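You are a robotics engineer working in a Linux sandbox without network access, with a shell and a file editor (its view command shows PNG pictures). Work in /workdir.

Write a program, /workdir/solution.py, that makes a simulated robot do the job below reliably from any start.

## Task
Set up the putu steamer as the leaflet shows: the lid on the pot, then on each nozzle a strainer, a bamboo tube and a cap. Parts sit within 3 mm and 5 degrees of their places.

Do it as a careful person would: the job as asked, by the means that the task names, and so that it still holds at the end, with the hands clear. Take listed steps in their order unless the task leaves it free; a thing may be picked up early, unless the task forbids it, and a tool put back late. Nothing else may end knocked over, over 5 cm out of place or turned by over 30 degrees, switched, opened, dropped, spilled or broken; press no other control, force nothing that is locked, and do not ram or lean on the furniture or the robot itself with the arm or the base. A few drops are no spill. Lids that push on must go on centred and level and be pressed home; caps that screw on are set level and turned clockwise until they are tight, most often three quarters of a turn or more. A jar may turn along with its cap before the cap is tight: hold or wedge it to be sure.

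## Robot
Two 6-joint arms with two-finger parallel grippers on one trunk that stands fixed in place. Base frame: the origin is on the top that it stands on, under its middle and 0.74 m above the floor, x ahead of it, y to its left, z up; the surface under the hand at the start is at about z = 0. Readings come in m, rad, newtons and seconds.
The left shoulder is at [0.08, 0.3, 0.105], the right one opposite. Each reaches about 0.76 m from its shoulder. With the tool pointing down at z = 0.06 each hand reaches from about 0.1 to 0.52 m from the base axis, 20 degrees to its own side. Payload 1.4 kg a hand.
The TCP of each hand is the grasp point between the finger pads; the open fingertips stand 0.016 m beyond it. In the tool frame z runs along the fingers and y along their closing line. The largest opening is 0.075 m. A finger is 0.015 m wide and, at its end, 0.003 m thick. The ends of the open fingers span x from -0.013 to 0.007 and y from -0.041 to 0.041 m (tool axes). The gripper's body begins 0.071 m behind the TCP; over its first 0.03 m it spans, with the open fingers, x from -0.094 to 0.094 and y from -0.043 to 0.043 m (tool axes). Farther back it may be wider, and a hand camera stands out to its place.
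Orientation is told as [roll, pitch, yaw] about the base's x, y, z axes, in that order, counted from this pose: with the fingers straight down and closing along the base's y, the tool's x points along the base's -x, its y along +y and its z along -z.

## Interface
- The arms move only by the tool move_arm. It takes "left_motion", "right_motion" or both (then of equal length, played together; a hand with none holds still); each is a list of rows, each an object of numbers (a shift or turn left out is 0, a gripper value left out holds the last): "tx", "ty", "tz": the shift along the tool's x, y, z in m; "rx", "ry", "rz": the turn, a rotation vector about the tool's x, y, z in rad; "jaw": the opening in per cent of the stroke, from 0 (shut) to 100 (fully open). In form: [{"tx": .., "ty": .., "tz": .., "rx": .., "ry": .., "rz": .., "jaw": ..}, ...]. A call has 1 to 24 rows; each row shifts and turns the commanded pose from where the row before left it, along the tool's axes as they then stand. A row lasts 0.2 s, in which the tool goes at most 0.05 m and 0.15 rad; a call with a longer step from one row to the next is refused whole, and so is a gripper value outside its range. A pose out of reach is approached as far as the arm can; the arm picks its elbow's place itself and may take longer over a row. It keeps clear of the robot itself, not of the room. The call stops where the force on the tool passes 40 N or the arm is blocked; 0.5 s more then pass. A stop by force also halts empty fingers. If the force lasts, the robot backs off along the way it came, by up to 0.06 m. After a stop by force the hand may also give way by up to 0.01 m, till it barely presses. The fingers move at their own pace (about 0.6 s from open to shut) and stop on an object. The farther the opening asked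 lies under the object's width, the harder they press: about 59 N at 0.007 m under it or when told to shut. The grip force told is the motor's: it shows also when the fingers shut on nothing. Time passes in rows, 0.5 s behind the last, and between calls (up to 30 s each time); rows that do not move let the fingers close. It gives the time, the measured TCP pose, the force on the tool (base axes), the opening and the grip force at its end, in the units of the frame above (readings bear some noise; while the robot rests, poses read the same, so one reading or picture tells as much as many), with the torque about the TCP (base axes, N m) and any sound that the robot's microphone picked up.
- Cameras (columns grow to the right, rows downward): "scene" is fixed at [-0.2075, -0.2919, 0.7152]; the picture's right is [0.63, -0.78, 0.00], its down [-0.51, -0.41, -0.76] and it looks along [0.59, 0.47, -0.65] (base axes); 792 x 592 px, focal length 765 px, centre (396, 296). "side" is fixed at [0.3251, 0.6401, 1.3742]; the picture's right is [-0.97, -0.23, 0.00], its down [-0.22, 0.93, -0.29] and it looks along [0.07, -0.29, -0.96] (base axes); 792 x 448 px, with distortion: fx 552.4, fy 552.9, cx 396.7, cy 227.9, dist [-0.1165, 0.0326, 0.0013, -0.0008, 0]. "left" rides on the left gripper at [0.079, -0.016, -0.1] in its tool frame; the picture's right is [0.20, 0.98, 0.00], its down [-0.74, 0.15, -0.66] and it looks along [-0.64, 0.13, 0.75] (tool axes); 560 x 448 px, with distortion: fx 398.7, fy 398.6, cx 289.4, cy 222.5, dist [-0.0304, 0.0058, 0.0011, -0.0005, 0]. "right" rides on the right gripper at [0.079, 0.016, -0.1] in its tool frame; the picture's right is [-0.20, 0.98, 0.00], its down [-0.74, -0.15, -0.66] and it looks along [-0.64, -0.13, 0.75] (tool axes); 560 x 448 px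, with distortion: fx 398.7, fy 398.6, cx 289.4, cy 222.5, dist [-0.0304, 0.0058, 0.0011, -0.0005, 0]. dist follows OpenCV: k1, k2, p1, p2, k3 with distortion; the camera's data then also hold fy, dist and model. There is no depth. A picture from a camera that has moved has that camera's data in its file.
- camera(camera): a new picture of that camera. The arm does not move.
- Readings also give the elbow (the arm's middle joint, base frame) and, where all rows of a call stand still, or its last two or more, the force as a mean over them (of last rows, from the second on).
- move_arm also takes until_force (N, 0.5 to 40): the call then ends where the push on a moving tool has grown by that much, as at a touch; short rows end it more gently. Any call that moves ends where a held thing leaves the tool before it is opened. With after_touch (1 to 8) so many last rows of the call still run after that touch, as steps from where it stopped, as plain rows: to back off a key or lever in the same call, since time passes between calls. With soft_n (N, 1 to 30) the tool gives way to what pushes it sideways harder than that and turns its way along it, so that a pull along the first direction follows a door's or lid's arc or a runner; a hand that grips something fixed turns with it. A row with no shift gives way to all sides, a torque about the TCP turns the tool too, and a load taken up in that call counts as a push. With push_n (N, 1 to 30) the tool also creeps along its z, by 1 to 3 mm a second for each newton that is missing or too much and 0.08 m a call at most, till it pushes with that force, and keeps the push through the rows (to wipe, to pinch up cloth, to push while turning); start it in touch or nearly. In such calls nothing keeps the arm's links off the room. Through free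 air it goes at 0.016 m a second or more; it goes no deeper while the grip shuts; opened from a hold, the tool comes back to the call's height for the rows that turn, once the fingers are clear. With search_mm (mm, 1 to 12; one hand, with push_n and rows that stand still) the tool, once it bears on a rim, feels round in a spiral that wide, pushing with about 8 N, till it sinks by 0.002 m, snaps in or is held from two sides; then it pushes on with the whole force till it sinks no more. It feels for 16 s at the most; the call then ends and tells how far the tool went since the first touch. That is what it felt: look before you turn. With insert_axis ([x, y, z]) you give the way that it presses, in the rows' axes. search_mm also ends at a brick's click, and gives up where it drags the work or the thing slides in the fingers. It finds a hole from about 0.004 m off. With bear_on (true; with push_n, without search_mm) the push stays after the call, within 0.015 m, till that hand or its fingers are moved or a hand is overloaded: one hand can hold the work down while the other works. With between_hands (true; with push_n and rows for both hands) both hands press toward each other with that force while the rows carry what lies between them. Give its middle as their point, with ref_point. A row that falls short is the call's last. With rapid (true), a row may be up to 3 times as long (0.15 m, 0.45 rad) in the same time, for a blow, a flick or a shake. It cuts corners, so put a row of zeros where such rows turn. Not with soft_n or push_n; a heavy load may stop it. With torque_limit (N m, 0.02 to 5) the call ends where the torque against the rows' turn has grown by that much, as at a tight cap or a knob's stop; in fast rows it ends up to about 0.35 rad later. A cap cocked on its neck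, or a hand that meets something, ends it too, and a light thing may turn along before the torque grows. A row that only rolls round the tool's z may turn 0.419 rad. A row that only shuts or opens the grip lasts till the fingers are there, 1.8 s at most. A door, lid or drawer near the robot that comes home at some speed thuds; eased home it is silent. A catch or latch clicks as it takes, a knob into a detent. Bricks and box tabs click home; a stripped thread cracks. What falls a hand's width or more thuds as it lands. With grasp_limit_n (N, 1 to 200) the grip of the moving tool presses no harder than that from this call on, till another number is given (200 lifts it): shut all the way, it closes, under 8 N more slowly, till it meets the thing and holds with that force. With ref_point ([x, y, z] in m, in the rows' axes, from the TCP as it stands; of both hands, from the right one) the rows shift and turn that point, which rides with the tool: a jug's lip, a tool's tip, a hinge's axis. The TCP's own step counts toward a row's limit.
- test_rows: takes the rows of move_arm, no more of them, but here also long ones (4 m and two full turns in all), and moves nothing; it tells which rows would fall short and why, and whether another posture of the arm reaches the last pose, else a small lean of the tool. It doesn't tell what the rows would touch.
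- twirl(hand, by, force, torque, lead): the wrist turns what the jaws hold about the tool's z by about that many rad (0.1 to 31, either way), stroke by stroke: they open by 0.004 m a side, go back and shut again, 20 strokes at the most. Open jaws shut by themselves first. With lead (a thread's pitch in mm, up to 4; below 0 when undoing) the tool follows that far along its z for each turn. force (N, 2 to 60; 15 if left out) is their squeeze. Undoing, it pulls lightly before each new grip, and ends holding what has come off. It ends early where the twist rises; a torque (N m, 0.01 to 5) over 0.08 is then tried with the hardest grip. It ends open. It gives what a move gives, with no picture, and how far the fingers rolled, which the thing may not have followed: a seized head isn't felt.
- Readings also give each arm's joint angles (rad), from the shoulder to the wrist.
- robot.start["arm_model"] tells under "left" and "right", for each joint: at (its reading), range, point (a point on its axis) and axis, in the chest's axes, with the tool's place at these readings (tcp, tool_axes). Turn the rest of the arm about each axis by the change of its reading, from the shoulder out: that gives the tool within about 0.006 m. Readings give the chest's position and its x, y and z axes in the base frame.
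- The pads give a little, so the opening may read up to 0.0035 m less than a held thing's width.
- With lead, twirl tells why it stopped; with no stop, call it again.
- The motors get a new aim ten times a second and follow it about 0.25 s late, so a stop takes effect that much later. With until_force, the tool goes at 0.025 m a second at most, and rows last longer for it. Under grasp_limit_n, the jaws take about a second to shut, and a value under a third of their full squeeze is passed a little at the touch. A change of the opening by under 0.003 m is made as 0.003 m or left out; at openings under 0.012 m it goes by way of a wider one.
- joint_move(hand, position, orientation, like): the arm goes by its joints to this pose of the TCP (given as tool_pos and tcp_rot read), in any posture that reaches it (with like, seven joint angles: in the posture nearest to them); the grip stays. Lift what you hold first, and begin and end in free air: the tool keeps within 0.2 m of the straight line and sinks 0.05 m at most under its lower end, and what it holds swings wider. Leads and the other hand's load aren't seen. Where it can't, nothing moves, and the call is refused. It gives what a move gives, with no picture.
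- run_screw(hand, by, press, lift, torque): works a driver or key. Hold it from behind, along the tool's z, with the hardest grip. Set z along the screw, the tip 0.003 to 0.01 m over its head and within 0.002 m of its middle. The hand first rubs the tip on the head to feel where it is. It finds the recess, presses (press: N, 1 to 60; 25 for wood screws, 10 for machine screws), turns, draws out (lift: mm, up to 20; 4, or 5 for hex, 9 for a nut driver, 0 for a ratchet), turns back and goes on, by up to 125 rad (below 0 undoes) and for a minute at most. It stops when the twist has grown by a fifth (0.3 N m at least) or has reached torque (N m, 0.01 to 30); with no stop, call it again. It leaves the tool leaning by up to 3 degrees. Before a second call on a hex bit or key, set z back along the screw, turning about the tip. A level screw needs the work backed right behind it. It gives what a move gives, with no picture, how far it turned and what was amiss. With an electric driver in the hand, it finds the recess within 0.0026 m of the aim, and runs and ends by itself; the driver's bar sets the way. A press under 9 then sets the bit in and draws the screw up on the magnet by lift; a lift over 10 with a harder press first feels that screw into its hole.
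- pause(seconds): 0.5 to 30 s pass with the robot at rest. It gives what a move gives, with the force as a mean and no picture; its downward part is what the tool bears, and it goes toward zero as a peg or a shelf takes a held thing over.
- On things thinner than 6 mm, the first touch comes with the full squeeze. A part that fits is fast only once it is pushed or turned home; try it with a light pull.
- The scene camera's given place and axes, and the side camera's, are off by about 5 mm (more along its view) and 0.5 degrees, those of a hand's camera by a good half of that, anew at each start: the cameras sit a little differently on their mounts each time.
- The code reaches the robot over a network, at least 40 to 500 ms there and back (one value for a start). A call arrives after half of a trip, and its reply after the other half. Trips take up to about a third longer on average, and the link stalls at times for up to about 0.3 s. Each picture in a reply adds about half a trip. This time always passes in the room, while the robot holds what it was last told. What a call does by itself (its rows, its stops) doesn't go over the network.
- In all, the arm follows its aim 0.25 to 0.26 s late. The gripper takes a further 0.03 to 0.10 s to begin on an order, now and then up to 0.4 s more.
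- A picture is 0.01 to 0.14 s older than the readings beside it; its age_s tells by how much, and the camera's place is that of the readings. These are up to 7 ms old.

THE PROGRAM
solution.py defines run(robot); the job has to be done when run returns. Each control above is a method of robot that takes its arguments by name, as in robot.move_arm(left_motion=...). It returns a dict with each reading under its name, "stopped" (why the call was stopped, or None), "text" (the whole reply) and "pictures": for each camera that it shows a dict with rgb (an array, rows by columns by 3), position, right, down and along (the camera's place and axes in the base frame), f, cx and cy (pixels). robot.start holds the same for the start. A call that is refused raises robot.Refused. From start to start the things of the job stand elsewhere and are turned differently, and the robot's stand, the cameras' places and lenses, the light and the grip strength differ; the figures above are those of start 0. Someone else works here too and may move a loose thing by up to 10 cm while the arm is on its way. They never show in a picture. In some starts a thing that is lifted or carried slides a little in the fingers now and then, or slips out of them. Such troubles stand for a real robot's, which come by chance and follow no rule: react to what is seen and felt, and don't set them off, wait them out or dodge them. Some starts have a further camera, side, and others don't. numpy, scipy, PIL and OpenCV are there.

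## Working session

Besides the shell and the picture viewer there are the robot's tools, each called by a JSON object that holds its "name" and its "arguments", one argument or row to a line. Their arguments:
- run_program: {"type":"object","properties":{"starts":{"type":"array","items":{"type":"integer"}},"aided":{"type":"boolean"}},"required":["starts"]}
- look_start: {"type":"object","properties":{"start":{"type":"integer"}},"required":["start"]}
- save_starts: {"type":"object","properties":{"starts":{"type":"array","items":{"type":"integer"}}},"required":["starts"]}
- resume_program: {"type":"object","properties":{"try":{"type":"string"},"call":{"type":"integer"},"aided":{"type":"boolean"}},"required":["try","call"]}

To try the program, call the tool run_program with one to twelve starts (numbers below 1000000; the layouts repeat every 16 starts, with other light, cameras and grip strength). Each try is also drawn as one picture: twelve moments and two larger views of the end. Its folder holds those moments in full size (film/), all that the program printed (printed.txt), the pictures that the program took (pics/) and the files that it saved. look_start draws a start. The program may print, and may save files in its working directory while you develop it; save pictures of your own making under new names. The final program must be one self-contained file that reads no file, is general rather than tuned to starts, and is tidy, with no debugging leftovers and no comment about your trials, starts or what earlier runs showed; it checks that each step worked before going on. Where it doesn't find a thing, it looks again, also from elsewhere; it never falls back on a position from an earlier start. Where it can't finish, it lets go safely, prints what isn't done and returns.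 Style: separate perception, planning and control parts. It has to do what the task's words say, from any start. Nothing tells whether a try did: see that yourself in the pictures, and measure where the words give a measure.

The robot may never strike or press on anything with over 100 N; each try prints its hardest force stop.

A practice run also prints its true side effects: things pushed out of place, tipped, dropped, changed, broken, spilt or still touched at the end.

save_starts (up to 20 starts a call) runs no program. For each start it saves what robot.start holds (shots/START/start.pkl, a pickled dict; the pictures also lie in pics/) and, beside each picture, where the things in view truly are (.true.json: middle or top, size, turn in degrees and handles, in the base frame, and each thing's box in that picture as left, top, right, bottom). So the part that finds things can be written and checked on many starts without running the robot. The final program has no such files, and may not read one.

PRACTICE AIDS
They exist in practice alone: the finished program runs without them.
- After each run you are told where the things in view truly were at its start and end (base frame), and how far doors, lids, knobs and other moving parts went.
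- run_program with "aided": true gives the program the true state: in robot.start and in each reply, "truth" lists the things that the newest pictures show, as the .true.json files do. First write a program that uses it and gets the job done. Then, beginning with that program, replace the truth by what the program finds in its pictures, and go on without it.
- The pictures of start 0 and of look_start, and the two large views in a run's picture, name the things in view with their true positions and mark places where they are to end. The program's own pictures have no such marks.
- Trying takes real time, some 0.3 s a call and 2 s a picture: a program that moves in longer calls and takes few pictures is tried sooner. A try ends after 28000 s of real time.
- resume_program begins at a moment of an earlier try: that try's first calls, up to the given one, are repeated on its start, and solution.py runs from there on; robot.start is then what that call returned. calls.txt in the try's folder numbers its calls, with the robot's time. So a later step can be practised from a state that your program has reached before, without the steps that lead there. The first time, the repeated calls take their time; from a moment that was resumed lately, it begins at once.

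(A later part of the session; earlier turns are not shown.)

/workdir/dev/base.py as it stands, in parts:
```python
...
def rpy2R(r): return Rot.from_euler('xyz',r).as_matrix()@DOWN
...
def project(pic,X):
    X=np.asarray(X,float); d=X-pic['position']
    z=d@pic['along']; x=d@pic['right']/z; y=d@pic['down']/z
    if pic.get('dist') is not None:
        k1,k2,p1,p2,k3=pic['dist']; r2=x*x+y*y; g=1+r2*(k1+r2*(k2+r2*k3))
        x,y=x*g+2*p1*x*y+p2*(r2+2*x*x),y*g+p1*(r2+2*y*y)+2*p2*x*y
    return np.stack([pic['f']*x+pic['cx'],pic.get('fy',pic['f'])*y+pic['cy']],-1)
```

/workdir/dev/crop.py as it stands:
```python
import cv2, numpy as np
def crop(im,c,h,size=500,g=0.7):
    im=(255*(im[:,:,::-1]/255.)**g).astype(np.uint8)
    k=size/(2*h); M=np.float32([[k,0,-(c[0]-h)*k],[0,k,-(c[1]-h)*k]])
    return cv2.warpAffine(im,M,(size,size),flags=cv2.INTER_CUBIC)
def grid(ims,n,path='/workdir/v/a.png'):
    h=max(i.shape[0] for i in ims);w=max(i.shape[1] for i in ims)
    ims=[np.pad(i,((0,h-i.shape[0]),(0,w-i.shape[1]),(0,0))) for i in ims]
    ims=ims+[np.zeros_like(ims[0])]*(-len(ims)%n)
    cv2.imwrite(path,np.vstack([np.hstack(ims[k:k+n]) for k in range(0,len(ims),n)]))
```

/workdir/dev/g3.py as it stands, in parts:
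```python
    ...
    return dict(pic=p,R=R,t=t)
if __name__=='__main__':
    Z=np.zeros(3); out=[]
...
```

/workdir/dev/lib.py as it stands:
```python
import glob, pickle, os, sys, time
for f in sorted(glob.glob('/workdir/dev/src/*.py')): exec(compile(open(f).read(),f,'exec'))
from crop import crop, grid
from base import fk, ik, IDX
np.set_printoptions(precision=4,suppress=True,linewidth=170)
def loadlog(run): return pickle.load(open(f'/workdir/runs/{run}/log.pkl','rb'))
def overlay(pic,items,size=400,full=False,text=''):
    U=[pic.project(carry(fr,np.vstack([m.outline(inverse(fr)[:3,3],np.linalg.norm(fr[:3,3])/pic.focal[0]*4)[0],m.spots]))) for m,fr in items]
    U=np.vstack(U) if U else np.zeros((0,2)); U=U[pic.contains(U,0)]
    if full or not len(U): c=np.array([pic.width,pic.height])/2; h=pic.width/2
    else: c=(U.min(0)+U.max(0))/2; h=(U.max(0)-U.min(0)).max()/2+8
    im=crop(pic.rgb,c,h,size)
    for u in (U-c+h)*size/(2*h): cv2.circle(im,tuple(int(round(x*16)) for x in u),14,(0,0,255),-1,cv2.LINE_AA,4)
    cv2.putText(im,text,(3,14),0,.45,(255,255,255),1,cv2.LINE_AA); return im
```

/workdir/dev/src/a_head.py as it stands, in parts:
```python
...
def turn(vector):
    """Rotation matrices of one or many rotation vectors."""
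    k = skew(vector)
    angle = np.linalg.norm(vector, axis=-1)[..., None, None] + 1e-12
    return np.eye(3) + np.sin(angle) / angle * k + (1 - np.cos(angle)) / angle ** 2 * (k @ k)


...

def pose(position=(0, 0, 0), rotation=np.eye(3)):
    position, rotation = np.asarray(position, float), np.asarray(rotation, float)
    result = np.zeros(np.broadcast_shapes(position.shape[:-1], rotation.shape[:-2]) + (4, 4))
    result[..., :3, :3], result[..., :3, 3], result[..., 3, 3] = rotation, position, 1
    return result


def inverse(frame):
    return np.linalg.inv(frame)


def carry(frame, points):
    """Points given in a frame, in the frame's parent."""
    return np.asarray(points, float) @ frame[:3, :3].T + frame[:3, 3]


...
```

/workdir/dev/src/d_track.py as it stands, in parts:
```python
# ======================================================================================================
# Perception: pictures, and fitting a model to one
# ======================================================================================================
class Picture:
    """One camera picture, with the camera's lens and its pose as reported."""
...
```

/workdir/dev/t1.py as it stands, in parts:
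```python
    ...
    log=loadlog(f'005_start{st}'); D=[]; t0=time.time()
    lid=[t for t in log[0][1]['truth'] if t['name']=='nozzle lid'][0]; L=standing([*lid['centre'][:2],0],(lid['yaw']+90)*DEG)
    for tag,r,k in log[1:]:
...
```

View /workdir/start0/pics/000_scene.png

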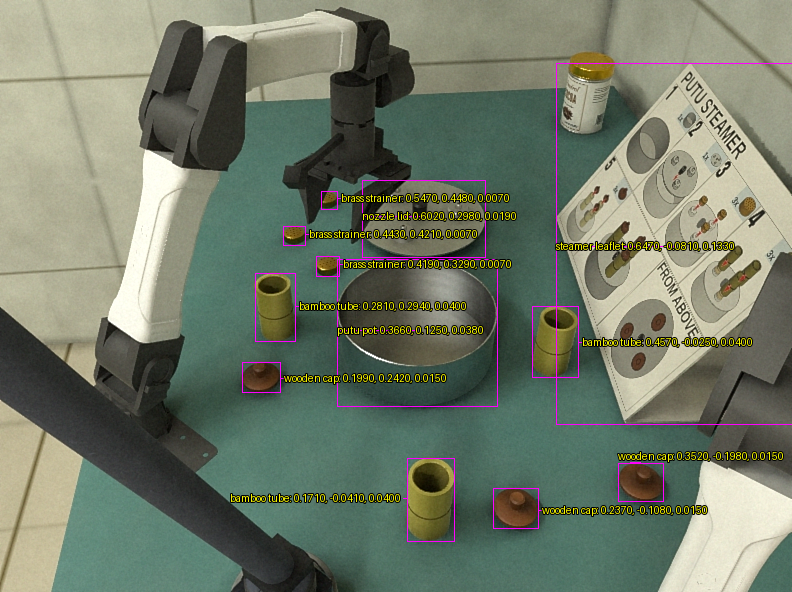

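View /workdir/start0/pics/000_side.png

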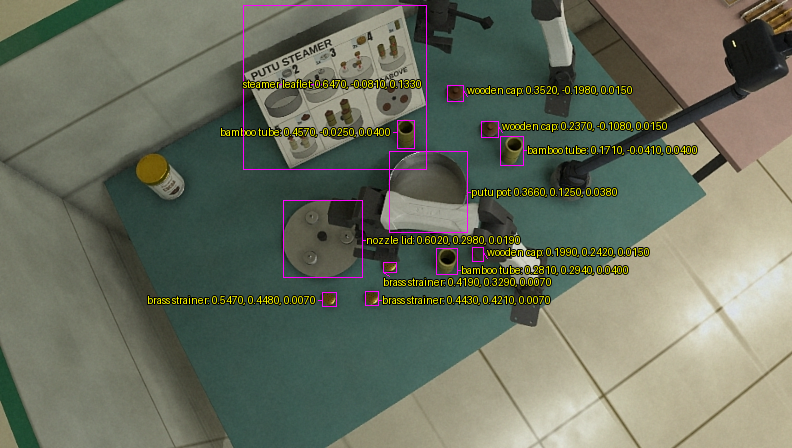

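```bash
cd /workdir/dev; cat > s1.py <<'E'
from lib import *
ims=[]
for s in range(16):
    st=pickle.load(open(f'/workdir/shots/{s}/start.pkl','rb'))
    im=st['pictures']['scene']['rgb'][:,:,::-1]; im=cv2.resize(im,(495,370),interpolation=cv2.INTER_AREA).copy(); cv2.putText(im,str(s),(3,20),0,.7,(0,0,255),2); ims.append(im)
    print(s,np.array(st['pictures']['scene']['position']).round(2),st['pictures']['scene']['f'],st['pictures']['scene']['rgb'].shape, np.array(st['pictures']['side']['position']).round(2),st['pictures']['side']['f'])
grid(ims,4)
E
python s1.py; python - <<'E'
import pickle
st=pickle.load(open('/workdir/shots/3/start.pkl','rb'))
for k,v in st.items():
    if k not in('pictures',): print(k, str(v)[:1500])
print({k:(v if k!='rgb' else v.shape) for k,v in st['pictures']['left'].items()})
E
```

```text
0 [-0.21 -0.29  0.72] 765.4 (592, 792, 3) [0.33 0.64 1.37] 552.4
1 [1.17 0.01 0.8 ] 621.6 (592, 792, 3) [0.47 0.31 1.11] 423.1
2 [-0.25 -0.22  0.79] 811.3 (592, 792, 3) [0.26 0.4  1.18] 416.7
3 [0.56 0.86 1.01] 571.2 (592, 792, 3) [0.16 0.35 1.18] 381.1
4 [ 0.01 -0.38  0.85] 773.9 (592, 792, 3) [0.18 0.4  1.15] 427.2
5 [-1.46 -0.17  1.4 ] 813.3 (592, 792, 3) [0.09 0.24 1.12] 543.9
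6 [-0.21  0.1   0.99] 688.8 (592, 792, 3) [0.5  0.34 1.21] 437.9
7 [-0.14 -0.49  1.19] 813.3 (592, 792, 3) [0.02 0.33 1.13] 497.2
8 [-0.18 -0.19  0.81] 776.1 (592, 792, 3) [0.08 0.29 1.06] 499.3
9 [0.37 0.97 0.91] 676.7 (592, 792, 3) [0.13 0.23 1.18] 537.3
10 [-0.19  0.21  0.79] 813.3 (592, 792, 3) [0.62 0.27 1.02] 498.2
11 [-0.31 -0.31  0.72] 774.2 (592, 792, 3) [-0.16  0.33  1.4 ] 552.4
12 [0.55 0.84 0.92] 732.7 (592, 792, 3) [0.13 0.32 1.13] 428.1
13 [0.72 0.84 0.91] 666.2 (592, 792, 3) [0.31 0.47 1.16] 367.0
14 [0.41 1.07 0.77] 813.3 (592, 792, 3) [0.3  0.43 1.17] 382.5
15 [0.57 1.01 0.96] 776.4 (592, 792, 3) [0.11 0.51 1.2 ] 416.2
stopped None
text time_s: 0.0
left_tool_pos: [0.1883, 0.6292, 0.109]
left_tcp_rot: [0.019, 0.0, 0.003]
left_wrist_force: [-0.3, 0.3, -0.3]
left_wrist_torque: [0.02, 0.03, 0.0]
left_finger_gap: 0.075
left_grasp_force: 0.2
left_joint angles: [-1.086, 0.37, 0.0, 1.449, 1.306, 1.58, -1.082]
left_elbow: [0.1142, 0.4021, 0.3511]
right_tool_pos: [0.3978, -0.2972, 0.118]
right_tcp_rot: [0.002, 0.036, -0.009]
right_wrist_force: [0.8, 0.1, -0.5]
right_wrist_torque: [-0.02, -0.03, -0.01]
right_finger_gap: 0.075
right_grasp_force: 0.0
right_joint angles: [0.005, 0.466, 0.0, 1.283, 1.429, 1.569, 0.014]
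right_elbow: [0.1989, -0.299, 0.341]
chest position: [-0.0, 0.0001, 0.1051]
chest axes: [[1.0, 0.0, 0.0], [0.0, 1.0, 0.0], [0.0, 0.0, 1.0]]
time_s 0.0
left_tool_pos [0.1883, 0.6292, 0.109]
left_tcp_rot [0.019, 0.0, 0.003]
left_wrist_force [-0.3, 0.3, -0.3]
left_wrist_torque [0.02, 0.03, 0.0]
left_finger_gap 0.075
left_grasp_force 0.2
left_joint angles [-1.086, 0.37, 0.0, 1.449, 1.306, 1.58, -1.082]
left_elbow [0.1142, 0.4021, 0.3511]
right_tool_pos [0.3978, -0.2972, 0.118]
right_tcp_rot [0.002, 0.036, -0.009]
right_wrist_force [0.8, 0.1, -0.5]
right_wrist_torque [-0.02, -0.03, -0.01]
right_finger_gap 0.075
right_grasp_force 0.0
right_joint angles [0.005, 0.466, 0.0, 1.283, 1.429, 1.569, 0.014]
right_elbow [0.1989, -0.299, 0.341]
chest position [-0.0, 0.0001, 0.1051]
chest axes [[1.0, 0.0, 0.0], [0.0, 1.0, 0.0], [0.0, 0.0, 1.0]]
arm_model {'left': {'at': [-1.0849, 0.36984, 0.0, 1.44897, 1.3062, 1.58005, -1.08193], 'range': [[-2.58309, 3.01942], [-1.53589, 2.05949], [0.0, 0.0], [0.03491, 3.05433], [-1.53589, 1.53589], [0.03491, 3.10669], [-2.05949, 2.05949]], 'point': [[0.06, 0.3, -0.0409], [0.0694, 0.3177, 0.0], [0.0694, 0.3177, 0.0], [0.1139, 0.4021, 0.2462], [0.2317, 0.6251, 0.2442], [0.2507, 0.6611, 0.1709], [0.2322, 0.6269, 0.1349]], 'axis': [[0.0, 0.0, -1.0], [-0.8843, 0.467, 0.0], [0.0, 0.0, 0.0], [-0.8843, 0.467, 0.0], [-0.8843, 0.467, 0.0], [0.4669, 0.8841, 0.0166], [0.0005, -0.0191, 0.9998]], 'slides': [False, False, False, False, False, False, False], 'tcp': [0.1882, 0.6292, 0.004], 'tool_axes': [[-1.0, -0.0031, 0.0004], [-0.0031, 0.9998, 0.0191], [-0.0005, 0.0191, -0.9998]]}, 'right': {'at': [0.00593, 0.46583, 0.0, 1.28299, 1.42873, 1.56905, 0.01396], 'range': [[-2.58309, 3.01942], [-1.53589, 2.05949], [0.0, 0.0], [0.03491, 3.05433], [-1.53589, 1.53589], [0.03491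, 3.10669], [-2.05949, 2.05949]], 'point': [[0.06, -0.3, -0.0409], [0.08, -0.2999, 0.0], [0.08, -0.2999, 0.0], [0.1986, -0.2992, 0.2359], [0.4503, -0.2977, 0.2516], [0.4872, -0.2975, 0.1762], [0.4464, -0.2977, 0.1423]], 'axis': [[0.0, 0.0, 1.0], [-0.0059, 1.0, 0.0], [0.0, 0.0, 0.0], [-0.0059, 1.0, 0.0], [-0.0059, 1.0, 0.0], [-0.9993, -0.0059, 0.0359], [-0.0359, 0.0015, -0.9994]], 'slides': [False, False, False, False, False, False, False], 'tcp': [0.3977, -0.2971, 0.013], 'tool_axes': [[-0.9993, 0.0081, 0.0359], [0.0081, 1.0, 0.0012], [-0.03
{'position': array([0.1093, 0.6109, 0.2087]), 'right': array([-0.2054,  0.9785,  0.0192]), 'down': array([0.7385, 0.1421, 0.659 ]), 'along': array([ 0.6421,  0.1496, -0.7519]), 'f': 398.7, 'cx': 289.4, 'cy': 222.5, 'fy': 398.6, 'dist': array([-0.0304,  0.0058,  0.0011, -0.0005,  0.    ]), 'model': 'radial', 'age_s': 0.035, 'rgb': (448, 560, 3)}
```

View /workdir/v/a.png

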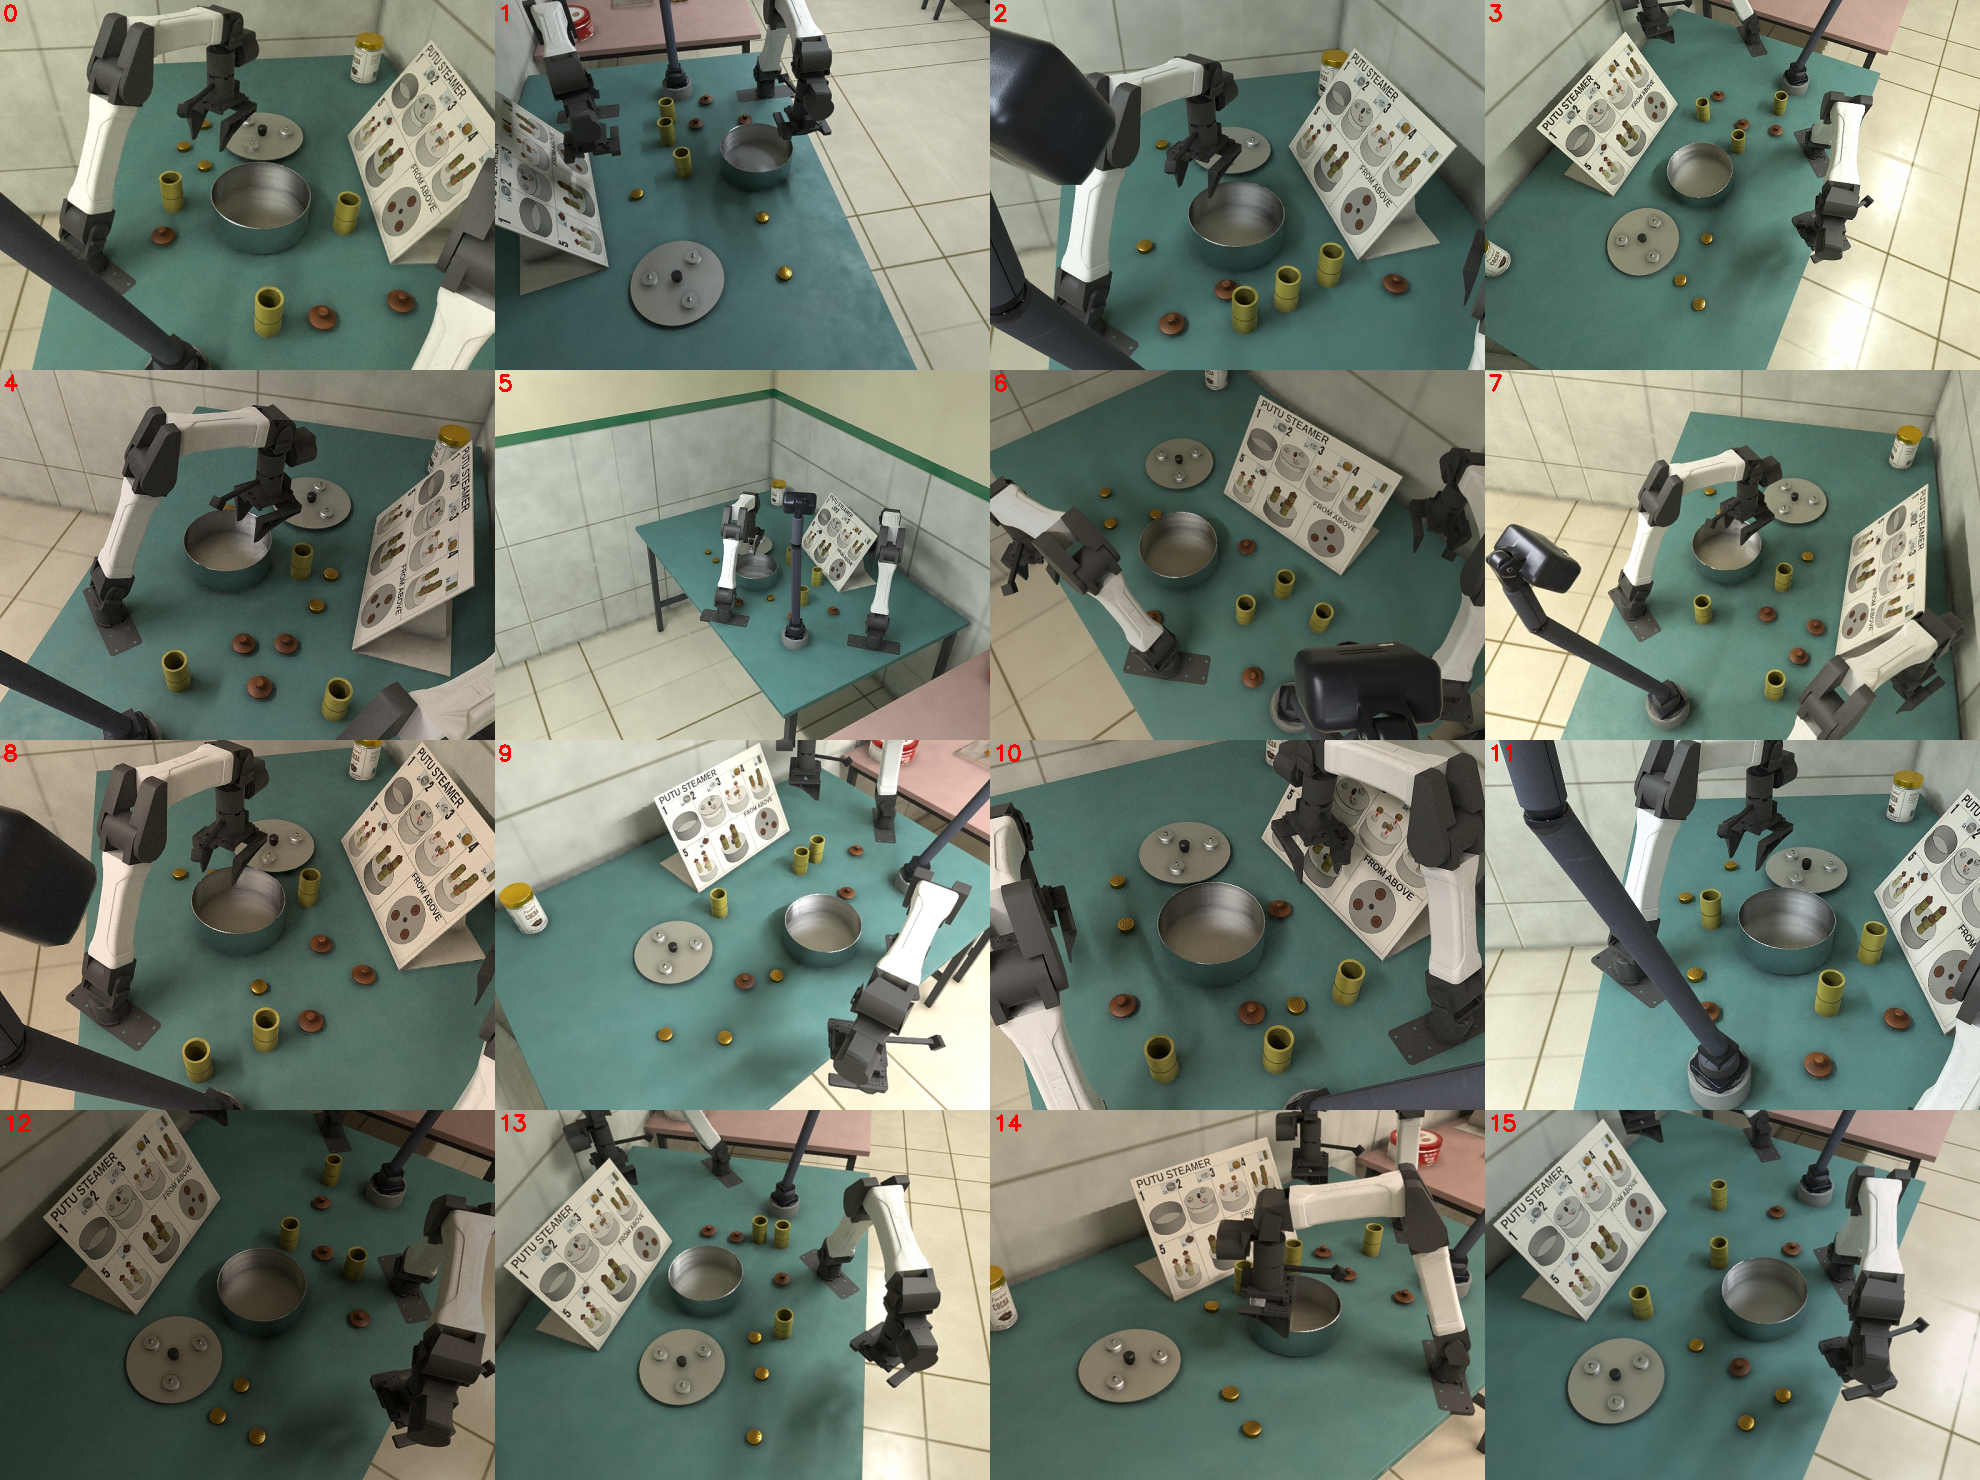

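{"name": "save_starts", "arguments": {
  "starts": [16,17,18,19,20,21,22,23,24,25,26,27,28,29,30,31,33,42,49,58]
}}

```text
shots/16: start.pkl, pics/000_scene.true.json, pics/000_right.true.json, pics/000_left.true.json, pics/000_side.true.json
shots/17: start.pkl, pics/000_scene.true.json, pics/000_right.true.json, pics/000_left.true.json, pics/000_side.true.json
shots/18: start.pkl, pics/000_scene.true.json, pics/000_right.true.json, pics/000_left.true.json, pics/000_side.true.json
shots/19: start.pkl, pics/000_scene.true.json, pics/000_right.true.json, pics/000_left.true.json, pics/000_side.true.json
shots/20: start.pkl, pics/000_scene.true.json, pics/000_right.true.json, pics/000_left.true.json, pics/000_side.true.json
shots/21: start.pkl, pics/000_scene.true.json, pics/000_right.true.json, pics/000_left.true.json, pics/000_side.true.json
shots/22: start.pkl, pics/000_scene.true.json, pics/000_right.true.json, pics/000_left.true.json, pics/000_side.true.json
shots/23: start.pkl, pics/000_scene.true.json, pics/000_right.true.json, pics/000_left.true.json, pics/000_side.true.json
shots/24: start.pkl, pics/000_scene.true.json, pics/000_right.true.json, pics/000_left.true.json, pics/000_side.true.json
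shots/25: start.pkl, pics/000_scene.true.json, pics/000_right.true.json, pics/000_left.true.json, pics/000_side.true.json
shots/26: start.pkl, pics/000_scene.true.json, pics/000_right.true.json, pics/000_left.true.json, pics/000_side.true.json
shots/27: start.pkl, pics/000_scene.true.json, pics/000_right.true.json, pics/000_left.true.json, pics/000_side.true.json
shots/28: start.pkl, pics/000_scene.true.json, pics/000_right.true.json, pics/000_left.true.json, pics/000_side.true.json
shots/29: start.pkl, pics/000_scene.true.json, pics/000_right.true.json, pics/000_left.true.json, pics/000_side.true.json
shots/30: start.pkl, pics/000_scene.true.json, pics/000_right.true.json, pics/000_left.true.json, pics/000_side.true.json
shots/31: start.pkl, pics/000_scene.true.json, pics/000_right.true.json, pics/000_left.true.json, pics/000_side.true.json
shots/33: start.pkl, pics/000_scene.true.json, pics/000_right.true.json, pics/000_left.true.json, pics/000_side.true.json
shots/42: start.pkl, pics/000_scene.true.json, pics/000_right.true.json, pics/000_left.true.json, pics/000_side.true.json
shots/49: start.pkl, pics/000_scene.true.json, pics/000_right.true.json, pics/000_left.true.json, pics/000_side.true.json
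shots/58: start.pkl, pics/000_scene.true.json, pics/000_right.true.json, pics/000_left.true.json, pics/000_side.true.json
```

```bash
cd /workdir/dev; cat > s1.py <<'E'
from lib import *
import json
def truth(s):
    T={}
    for f in glob.glob(f'/workdir/shots/{s}/pics/*.true.json'):
        for t in json.load(open(f))['things']: T[(t['name'],tuple(t['centre']))]=t
    return list(T.values())
if __name__=='__main__':
  ims=[]
  for s in [1,17,33,49,10,26,42,58,5,21,0,16,3,19]:
    st=pickle.load(open(f'/workdir/shots/{s}/start.pkl','rb'))
    T=truth(s)
    print(s,np.array(st['pictures']['scene']['position']).round(2),np.array(st['pictures']['side']['position']).round(2),st['left_tool_pos'],[(t['name'][:6],t['centre'][:2],t['yaw']) for t in T if t['name'] in('putu pot','nozzle lid','steamer leaflet')],len(T))
  for s in range(16,32):
    st=pickle.load(open(f'/workdir/shots/{s}/start.pkl','rb'))
    im=st['pictures']['scene']['rgb'][:,:,::-1]; im=cv2.resize(im,(495,370),interpolation=cv2.INTER_AREA).copy(); cv2.putText(im,str(s),(3,20),0,.7,(0,0,255),2); ims.append(im)
  grid(ims,4)
E
python s1.py
```

```text
1 [1.17 0.01 0.8 ] [0.47 0.31 1.11] [0.3964, 0.2969, 0.1118] [('putu p', [0.4, 0.193], -8.0), ('nozzle', [0.729, -0.06], 170.0), ('steame', [0.473, -0.346], -170.0)] 12
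17 [1.03 0.42 0.86] [0.41 0.3  1.11] [0.3966, 0.2968, 0.112] [('putu p', [0.4, 0.193], -8.0), ('nozzle', [0.729, -0.06], 170.0), ('steame', [0.473, -0.346], -170.0)] 12
33 [1.06 0.59 1.21] [0.31 0.25 1.12] [0.3962, 0.2969, 0.1119] [('putu p', [0.4, 0.193], -8.0), ('nozzle', [0.729, -0.06], 170.0), ('steame', [0.473, -0.346], -170.0)] 12
49 [0.95 0.31 0.96] [0.57 0.39 1.45] [0.3961, 0.2969, 0.112] [('putu p', [0.4, 0.193], -8.0), ('nozzle', [0.729, -0.06], 170.0), ('steame', [0.473, -0.346], -170.0)] 12
10 [-0.19  0.21  0.79] [0.62 0.27 1.02] [0.3967, 0.2968, 0.1103] [('putu p', [0.394, 0.001], 179.0), ('nozzle', [0.664, -0.042], 174.0), ('steame', [0.444, -0.347], -172.0)] 12
26 [-0.32  0.24  0.61] [0.34 0.04 1.06] [0.3967, 0.2969, 0.1102] [('putu p', [0.394, 0.001], 179.0), ('nozzle', [0.664, -0.042], 174.0), ('steame', [0.444, -0.347], -172.0)] 12
42 [-0.15  0.29  0.81] [0.49 0.26 1.04] [0.3967, 0.2968, 0.1097] [('putu p', [0.394, 0.001], 179.0), ('nozzle', [0.664, -0.042], 174.0), ('steame', [0.444, -0.347], -172.0)] 12
58 [-0.19  0.32  0.74] [0.6  0.19 1.04] [0.3967, 0.2968, 0.1101] [('putu p', [0.394, 0.001], 179.0), ('nozzle', [0.664, -0.042], 174.0), ('steame', [0.444, -0.347], -172.0)] 12
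5 [-1.46 -0.17  1.4 ] [0.09 0.24 1.12] [0.3975, 0.2964, 0.1135] [('putu p', [0.351, 0.244], -132.0), ('nozzle', [0.612, 0.324], -134.0), ('steame', [0.573, -0.1], -146.0)] 12
21 [0.66 0.81 0.88] [0.26 0.37 1.14] [0.1628, 0.54, 0.1227] [('putu p', [0.351, 0.244], -132.0), ('nozzle', [0.612, 0.324], -134.0), ('steame', [0.576, -0.097], -146.0)] 12
0 [-0.21 -0.29  0.72] [0.33 0.64 1.37] [0.3987, 0.2964, 0.111] [('putu p', [0.366, 0.125], -50.0), ('nozzle', [0.602, 0.298], -137.0), ('steame', [0.647, -0.081], -139.0)] 12
16 [0.55 0.73 0.91] [0.39 0.1  1.11] [0.3989, 0.2963, 0.1111] [('putu p', [0.366, 0.125], -50.0), ('nozzle', [0.602, 0.298], -137.0), ('steame', [0.647, -0.081], -139.0)] 12
3 [0.56 0.86 1.01] [0.16 0.35 1.18] [0.1883, 0.6292, 0.109] [('putu p', [0.456, 0.286], -124.0), ('nozzle', [0.676, 0.427], 134.0), ('steame', [0.659, 0.032], -134.0)] 12
19 [-0.22  0.22  1.  ] [0.31 0.55 1.17] [0.1881, 0.6292, 0.1091] [('putu p', [0.456, 0.286], -124.0), ('nozzle', [0.676, 0.427], 134.0), ('steame', [0.659, 0.032], -134.0)] 12
```

View /workdir/v/a.png

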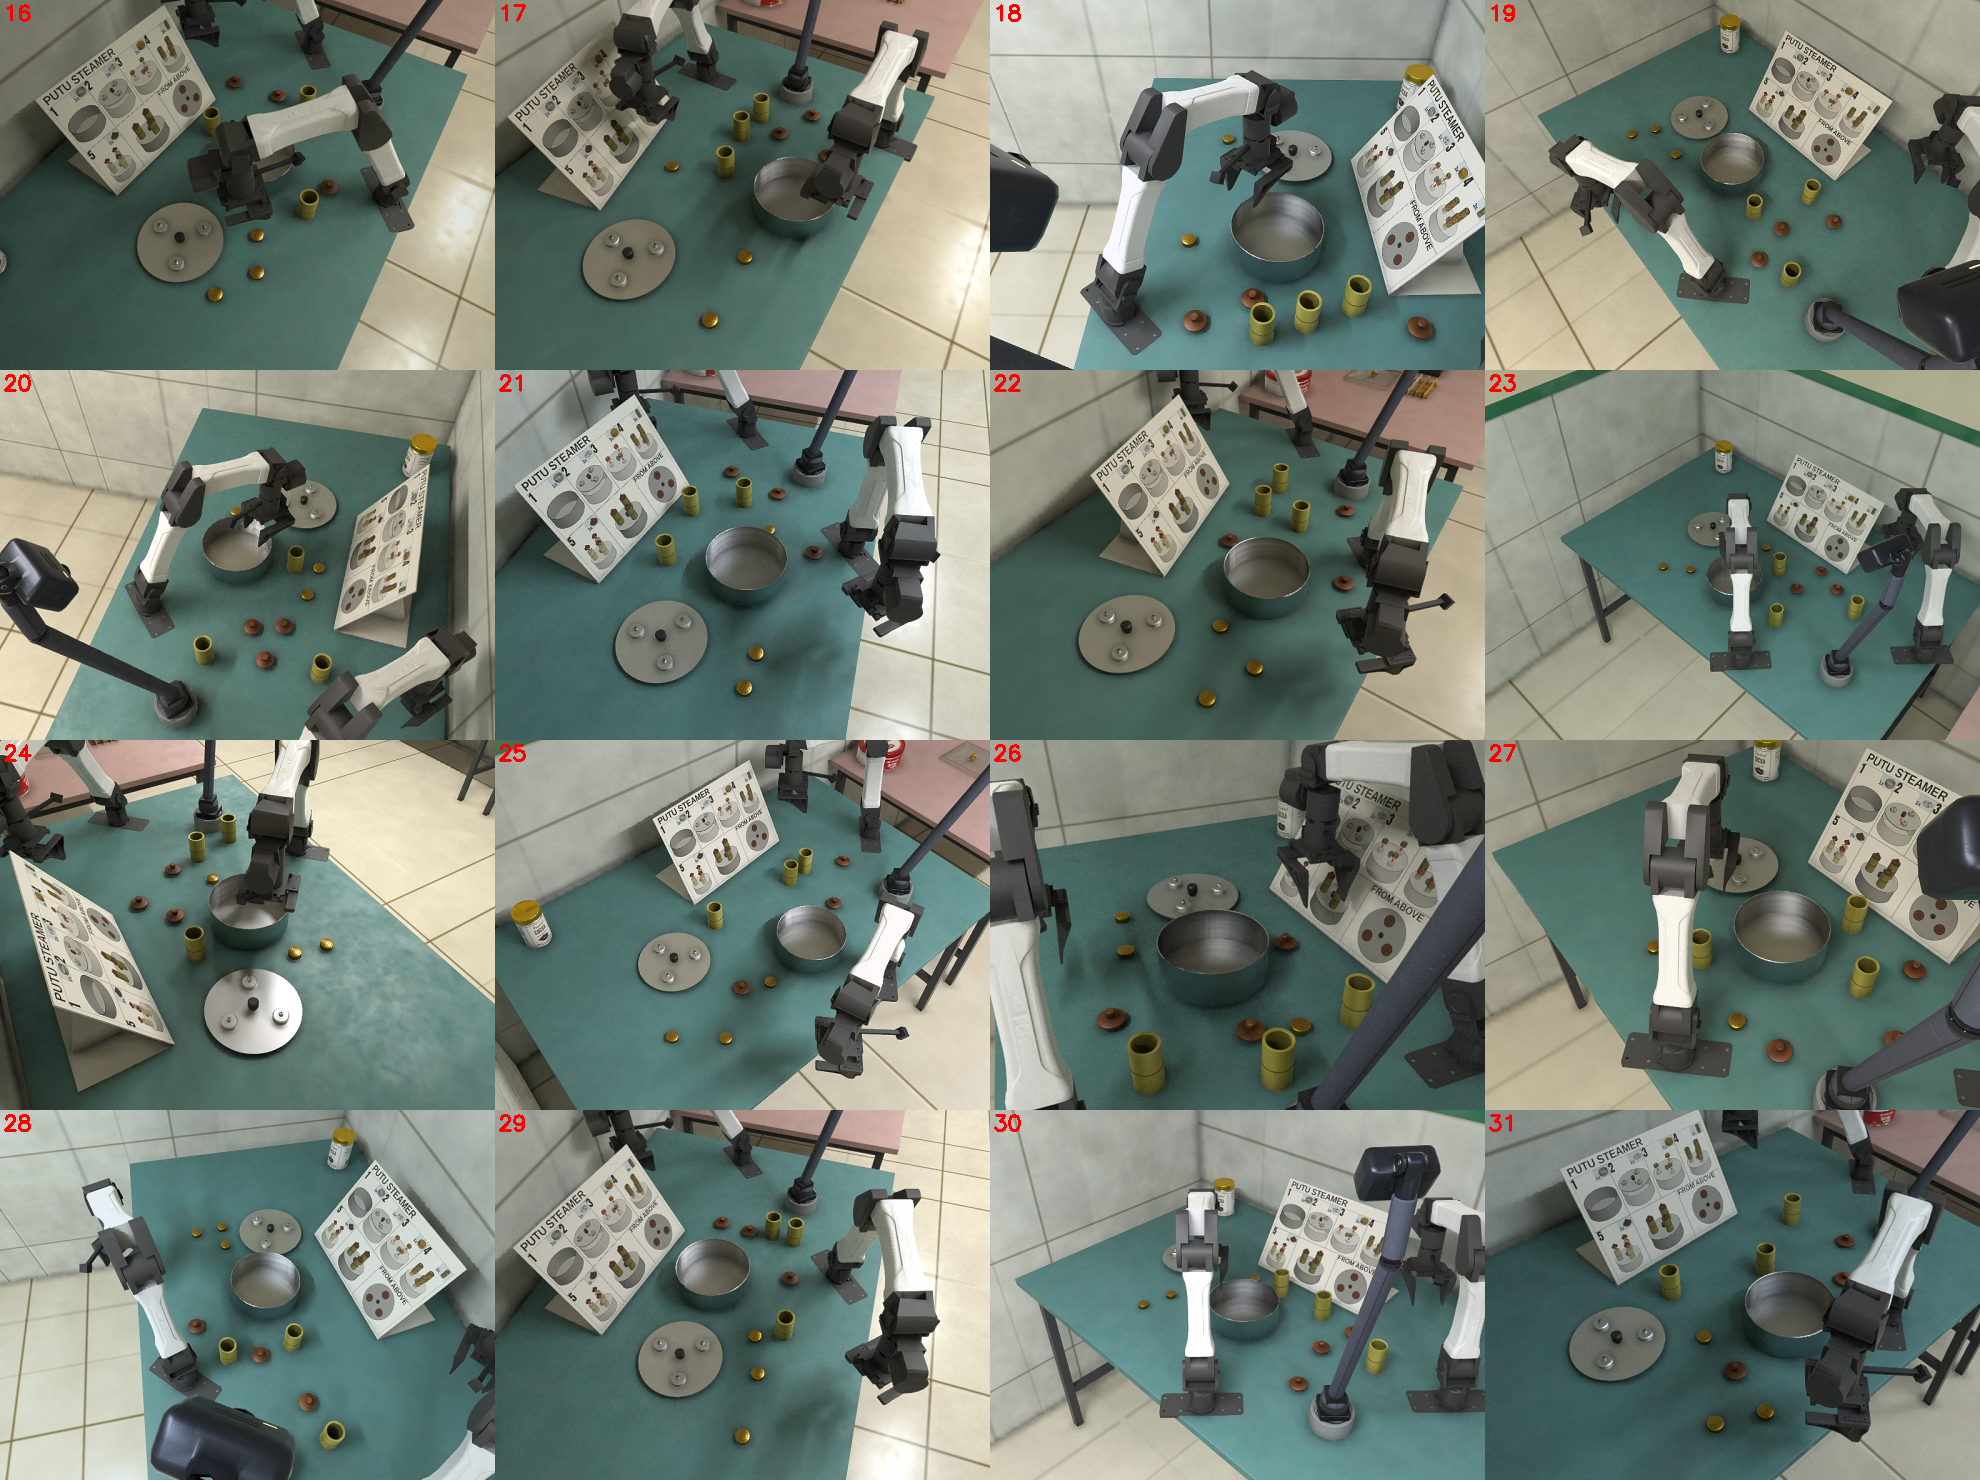

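```bash
cd /workdir/dev; cat > s2.py <<'E'
from lib import *
for run in ('002_start0','003_start0','004_start0'):
    log=loadlog(run)
    print(run,[(i,t,k.get('side','')[:1]) for i,(t,r,k) in enumerate(log) if 'read' in k or (r.get('pictures') and i)])
log=loadlog('003_start0')
ims=[]
for t,r,k in log:
    if t in('j50','j0') and r.get('pictures'):
        ims.append(crop(list(r['pictures'].values())[0]['rgb'],(280,280),280,640,.55))
st=pickle.load(open('/workdir/shots/3/start.pkl','rb'))
ims.append(crop(st['pictures']['left']['rgb'],(280,280),280,640,.55))
grid(ims,3)
E
python s2.py
```

```text
002_start0 [(29, 'cam', ''), (31, 'acam', ''), (33, 'lid1cam', ''), (35, 'lid2cam', ''), (37, 'lid3cam', ''), (39, 'str0cam', ''), (41, 'str1cam', ''), (43, 'str2cam', ''), (45, 'str3cam', ''), (47, 'upcam', ''), (49, 'tubecam', ''), (51, 'capcam', ''), (53, 'cap2cam', '')]
003_start0 [(5, 'strainer_pre', 'l'), (7, 'strainer_at', 'l'), (9, 'strainer_grip', 'l'), (11, 'strainer_lift', 'l'), (14, 'strainer_u1', 'r'), (16, 'strainer_u2', 'r'), (18, 'strainer_u3', 'r'), (22, 'strainer_back', 'l'), (24, 'strainer_down', 'l'), (26, 'strainer_rel', 'l'), (30, 'cap_pre', 'l'), (32, 'cap_at', 'l'), (34, 'cap_grip', 'l'), (36, 'cap_lift', 'l'), (39, 'cap_u1', 'r'), (41, 'cap_u2', 'r'), (43, 'cap_u3', 'r'), (47, 'cap_back', 'l'), (49, 'cap_down', 'l'), (51, 'cap_rel', 'l'), (55, 'tube_pre', 'l'), (57, 'tube_at', 'l'), (59, 'tube_grip', 'l'), (61, 'tube_lift', 'l'), (64, 'tube_u1', 'r'), (66, 'tube_u2', 'r'), (68, 'tube_u3', 'r'), (72, 'tube_back', 'l'), (74, 'tube_down', 'l'), (76, 'tube_rel', 'l'), (80, 'lid_pre', 'l'), (82, 'lid_at', 'l'), (84, 'lid_grip', 'l'), (86, 'lid_lift', 'l'), (90, 'lid_u1', 'r'), (92, 'lid_u2', 'r'), (94, 'lid_u3', 'r'), (98, 'lid_back', 'l'), (100, 'lid_down',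 'l'), (102, 'lid_rel', 'l'), (105, 'j50', 'l'), (107, 'j25', 'l'), (109, 'j0', 'l')]
004_start0 [(5, 'strainer_pre', 'l'), (8, 'strainer_at', 'l'), (10, 'strainer_grip', 'l'), (12, 'strainer_lift', 'l'), (15, 'strainer_u0', 'r'), (17, 'strainer_u1', 'r'), (19, 'strainer_u2', 'r'), (23, 'strainer_back', 'l'), (25, 'strainer_down', 'l'), (27, 'strainer_rel', 'l'), (31, 'lid_pre', 'l'), (33, 'lid_at', 'l'), (35, 'lid_grip', 'l'), (37, 'lid_lift', 'l'), (41, 'lid_u0', 'r'), (43, 'lid_u1', 'r'), (45, 'lid_u2', 'r'), (49, 'lid_back', 'l'), (51, 'lid_down', 'l'), (53, 'lid_rel', 'l'), (56, 'ct0', 's'), (58, 'ct1', 'l'), (60, 'ct2', 'l'), (61, 'ct3', 's')]
```

View /workdir/v/a.png

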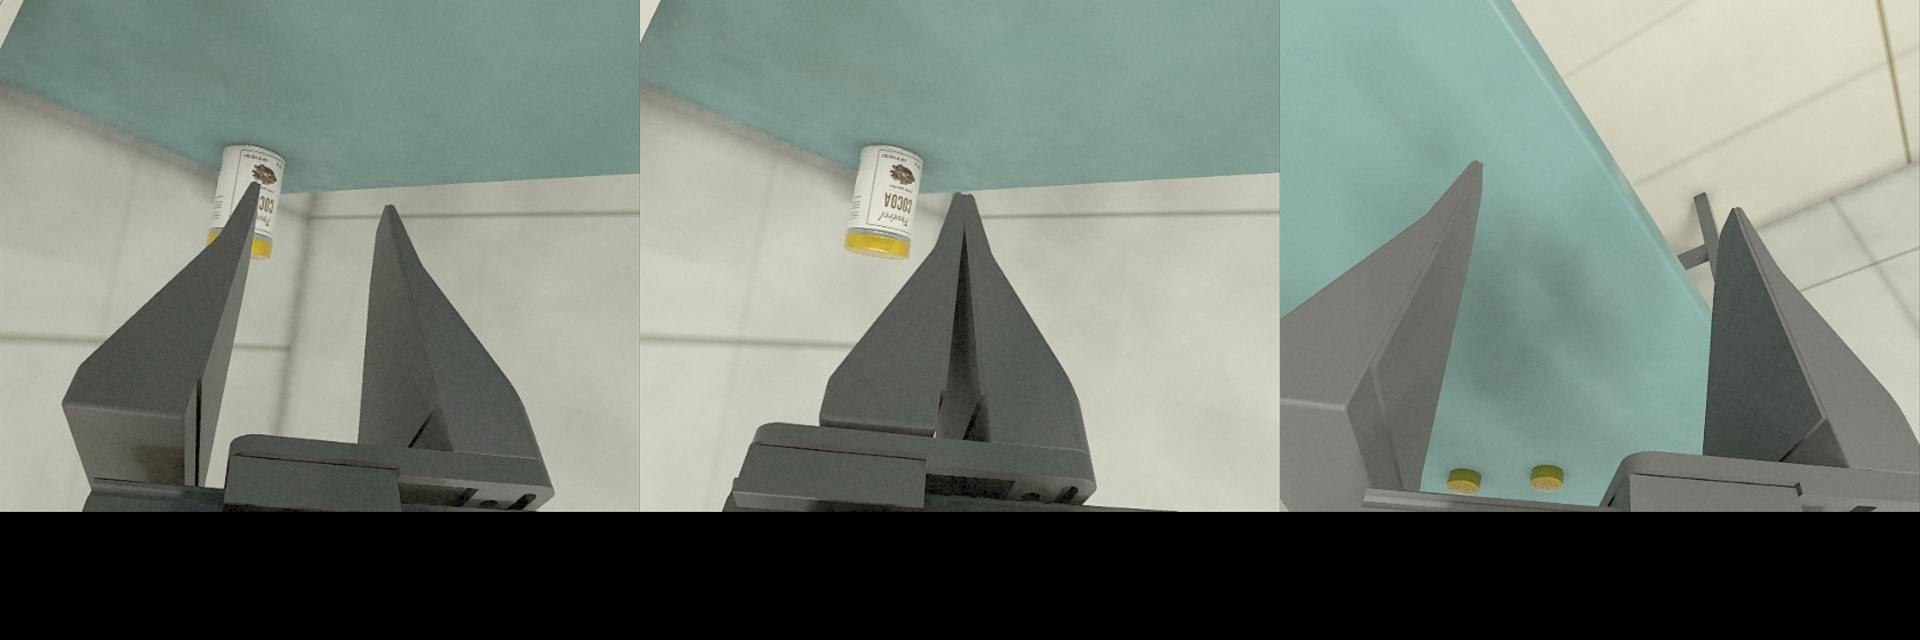

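```bash
cd /workdir/dev; cat > s3.py <<'E'
from lib import *
from base import rpy2R
log=loadlog('003_start0')
P={}
for t,r,k in log:
    if t in('j50','j0') and r.get('pictures'):
        pic=Picture(r['pictures']['left']); rd=k['read']; T=pose(rd['left_tool_pos'],rpy2R(rd['left_tcp_rot'])); P[t]=(pic,rd['left_finger_gap']); print(t,rd['left_finger_gap'])
Ms=[]
for s in list(range(32)):
    st=pickle.load(open(f'/workdir/shots/{s}/start.pkl','rb'))
    row=[]
    for side in('left','right'):
        pic=Picture(st['pictures'][side]); m=st['arm_model'][side]
        T=pose(st[side+'_tool_pos'],rpy2R(st[side+'_tcp_rot'])); M=inverse(T)@pic.reported; row.append(np.r_[M[:3,3],Rotation.from_matrix(M[:3,:3]).as_rotvec(),pic.focal,pic.centre])
    Ms.append(row)
Ms=np.array(Ms); print(Ms.mean(0)); print(Ms.std(0))
M=pose(Ms.mean(0)[0,:3],turn(Ms.mean(0)[0,3:6]))
from scipy.optimize import least_squares
V={'Ltip':(-1,(255,182),(320,194)),'Lkink':(-1,(218,228),(298,245)),'Lout':(-1,(78,368),(188,381)),'Lbase':(-1,(63,403),(180,415)),'Lbin':(-1,(186,415),(297,424)),
'Rtip':(1,(388,205),(330,195)),'Rkink':(1,(422,265),(350,250)),'Rout':(1,(524,403),(434,390)),'Rin':(1,(438,408),(340,397))}
for n,(s,a,b) in V.items():
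    def f(x): return np.concatenate([P[t][0].project(carry(inverse(M),x+[0,s*P[t][1]/2,0]))-np.array(u)*560/640 for t,u in(('j50',a),('j0',b))])
    r=least_squares(f,np.zeros(3)); print(n,(r.x*1e3).round(1),r.fun.round(1))
ims=[]
for t,r,k in loadlog('003_start0')+loadlog('004_start0'):
    if t in('cap_u1','cap_u2','cap_u3','strainer_u0','tube_u2','ct0','ct3') and r.get('pictures'):
        ims.append(crop(list(r['pictures'].values())[0]['rgb'],(280,224),280,600,.55))
grid(ims[:6],3)
E
python s3.py
```

```text
j50 0.039
j0 0.0
[[  0.0787  -0.0163  -0.0999  -0.5991  -0.4876   1.3038 398.7    398.6    289.4    222.5   ]
 [  0.0785   0.0161  -0.0998  -0.5151  -0.6323   1.6897 398.7    398.6    289.4    222.5   ]]
[[0.0003 0.0003 0.0002 0.0011 0.0014 0.001  0.     0.     0.     0.    ]
 [0.001  0.0009 0.0002 0.0012 0.0012 0.0008 0.     0.     0.     0.    ]]
Ltip [ 3.8 -4.1 15. ] [-0.1  0.3  0.1 -0.3]
Lkink [  7.7  -9.7 -14.1] [-0.3  1.9  0.3 -1.9]
Lout [  2.2 -27.4 -52. ] [ 0.  -0.1 -0.   0.1]
Lbase [  1.8 -27.2 -58.7] [ 0.  -0.4 -0.   0.4]
Lbin [  2.4  -6.7 -58.5] [ 0.1 -1.2 -0.1  1.3]
Rtip [-1.8  0.1 23.9] [-0.   0.1  0.  -0.1]
Rkink [  5.3   3.8 -11.6] [ 0.2 -1.6 -0.2  1.5]
Rout [  5.3  19.7 -50. ] [ 0.1 -1.2 -0.1  1.2]
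Rin [  4.3   0.9 -53. ] [ 0. -0. -0.  0.]
```

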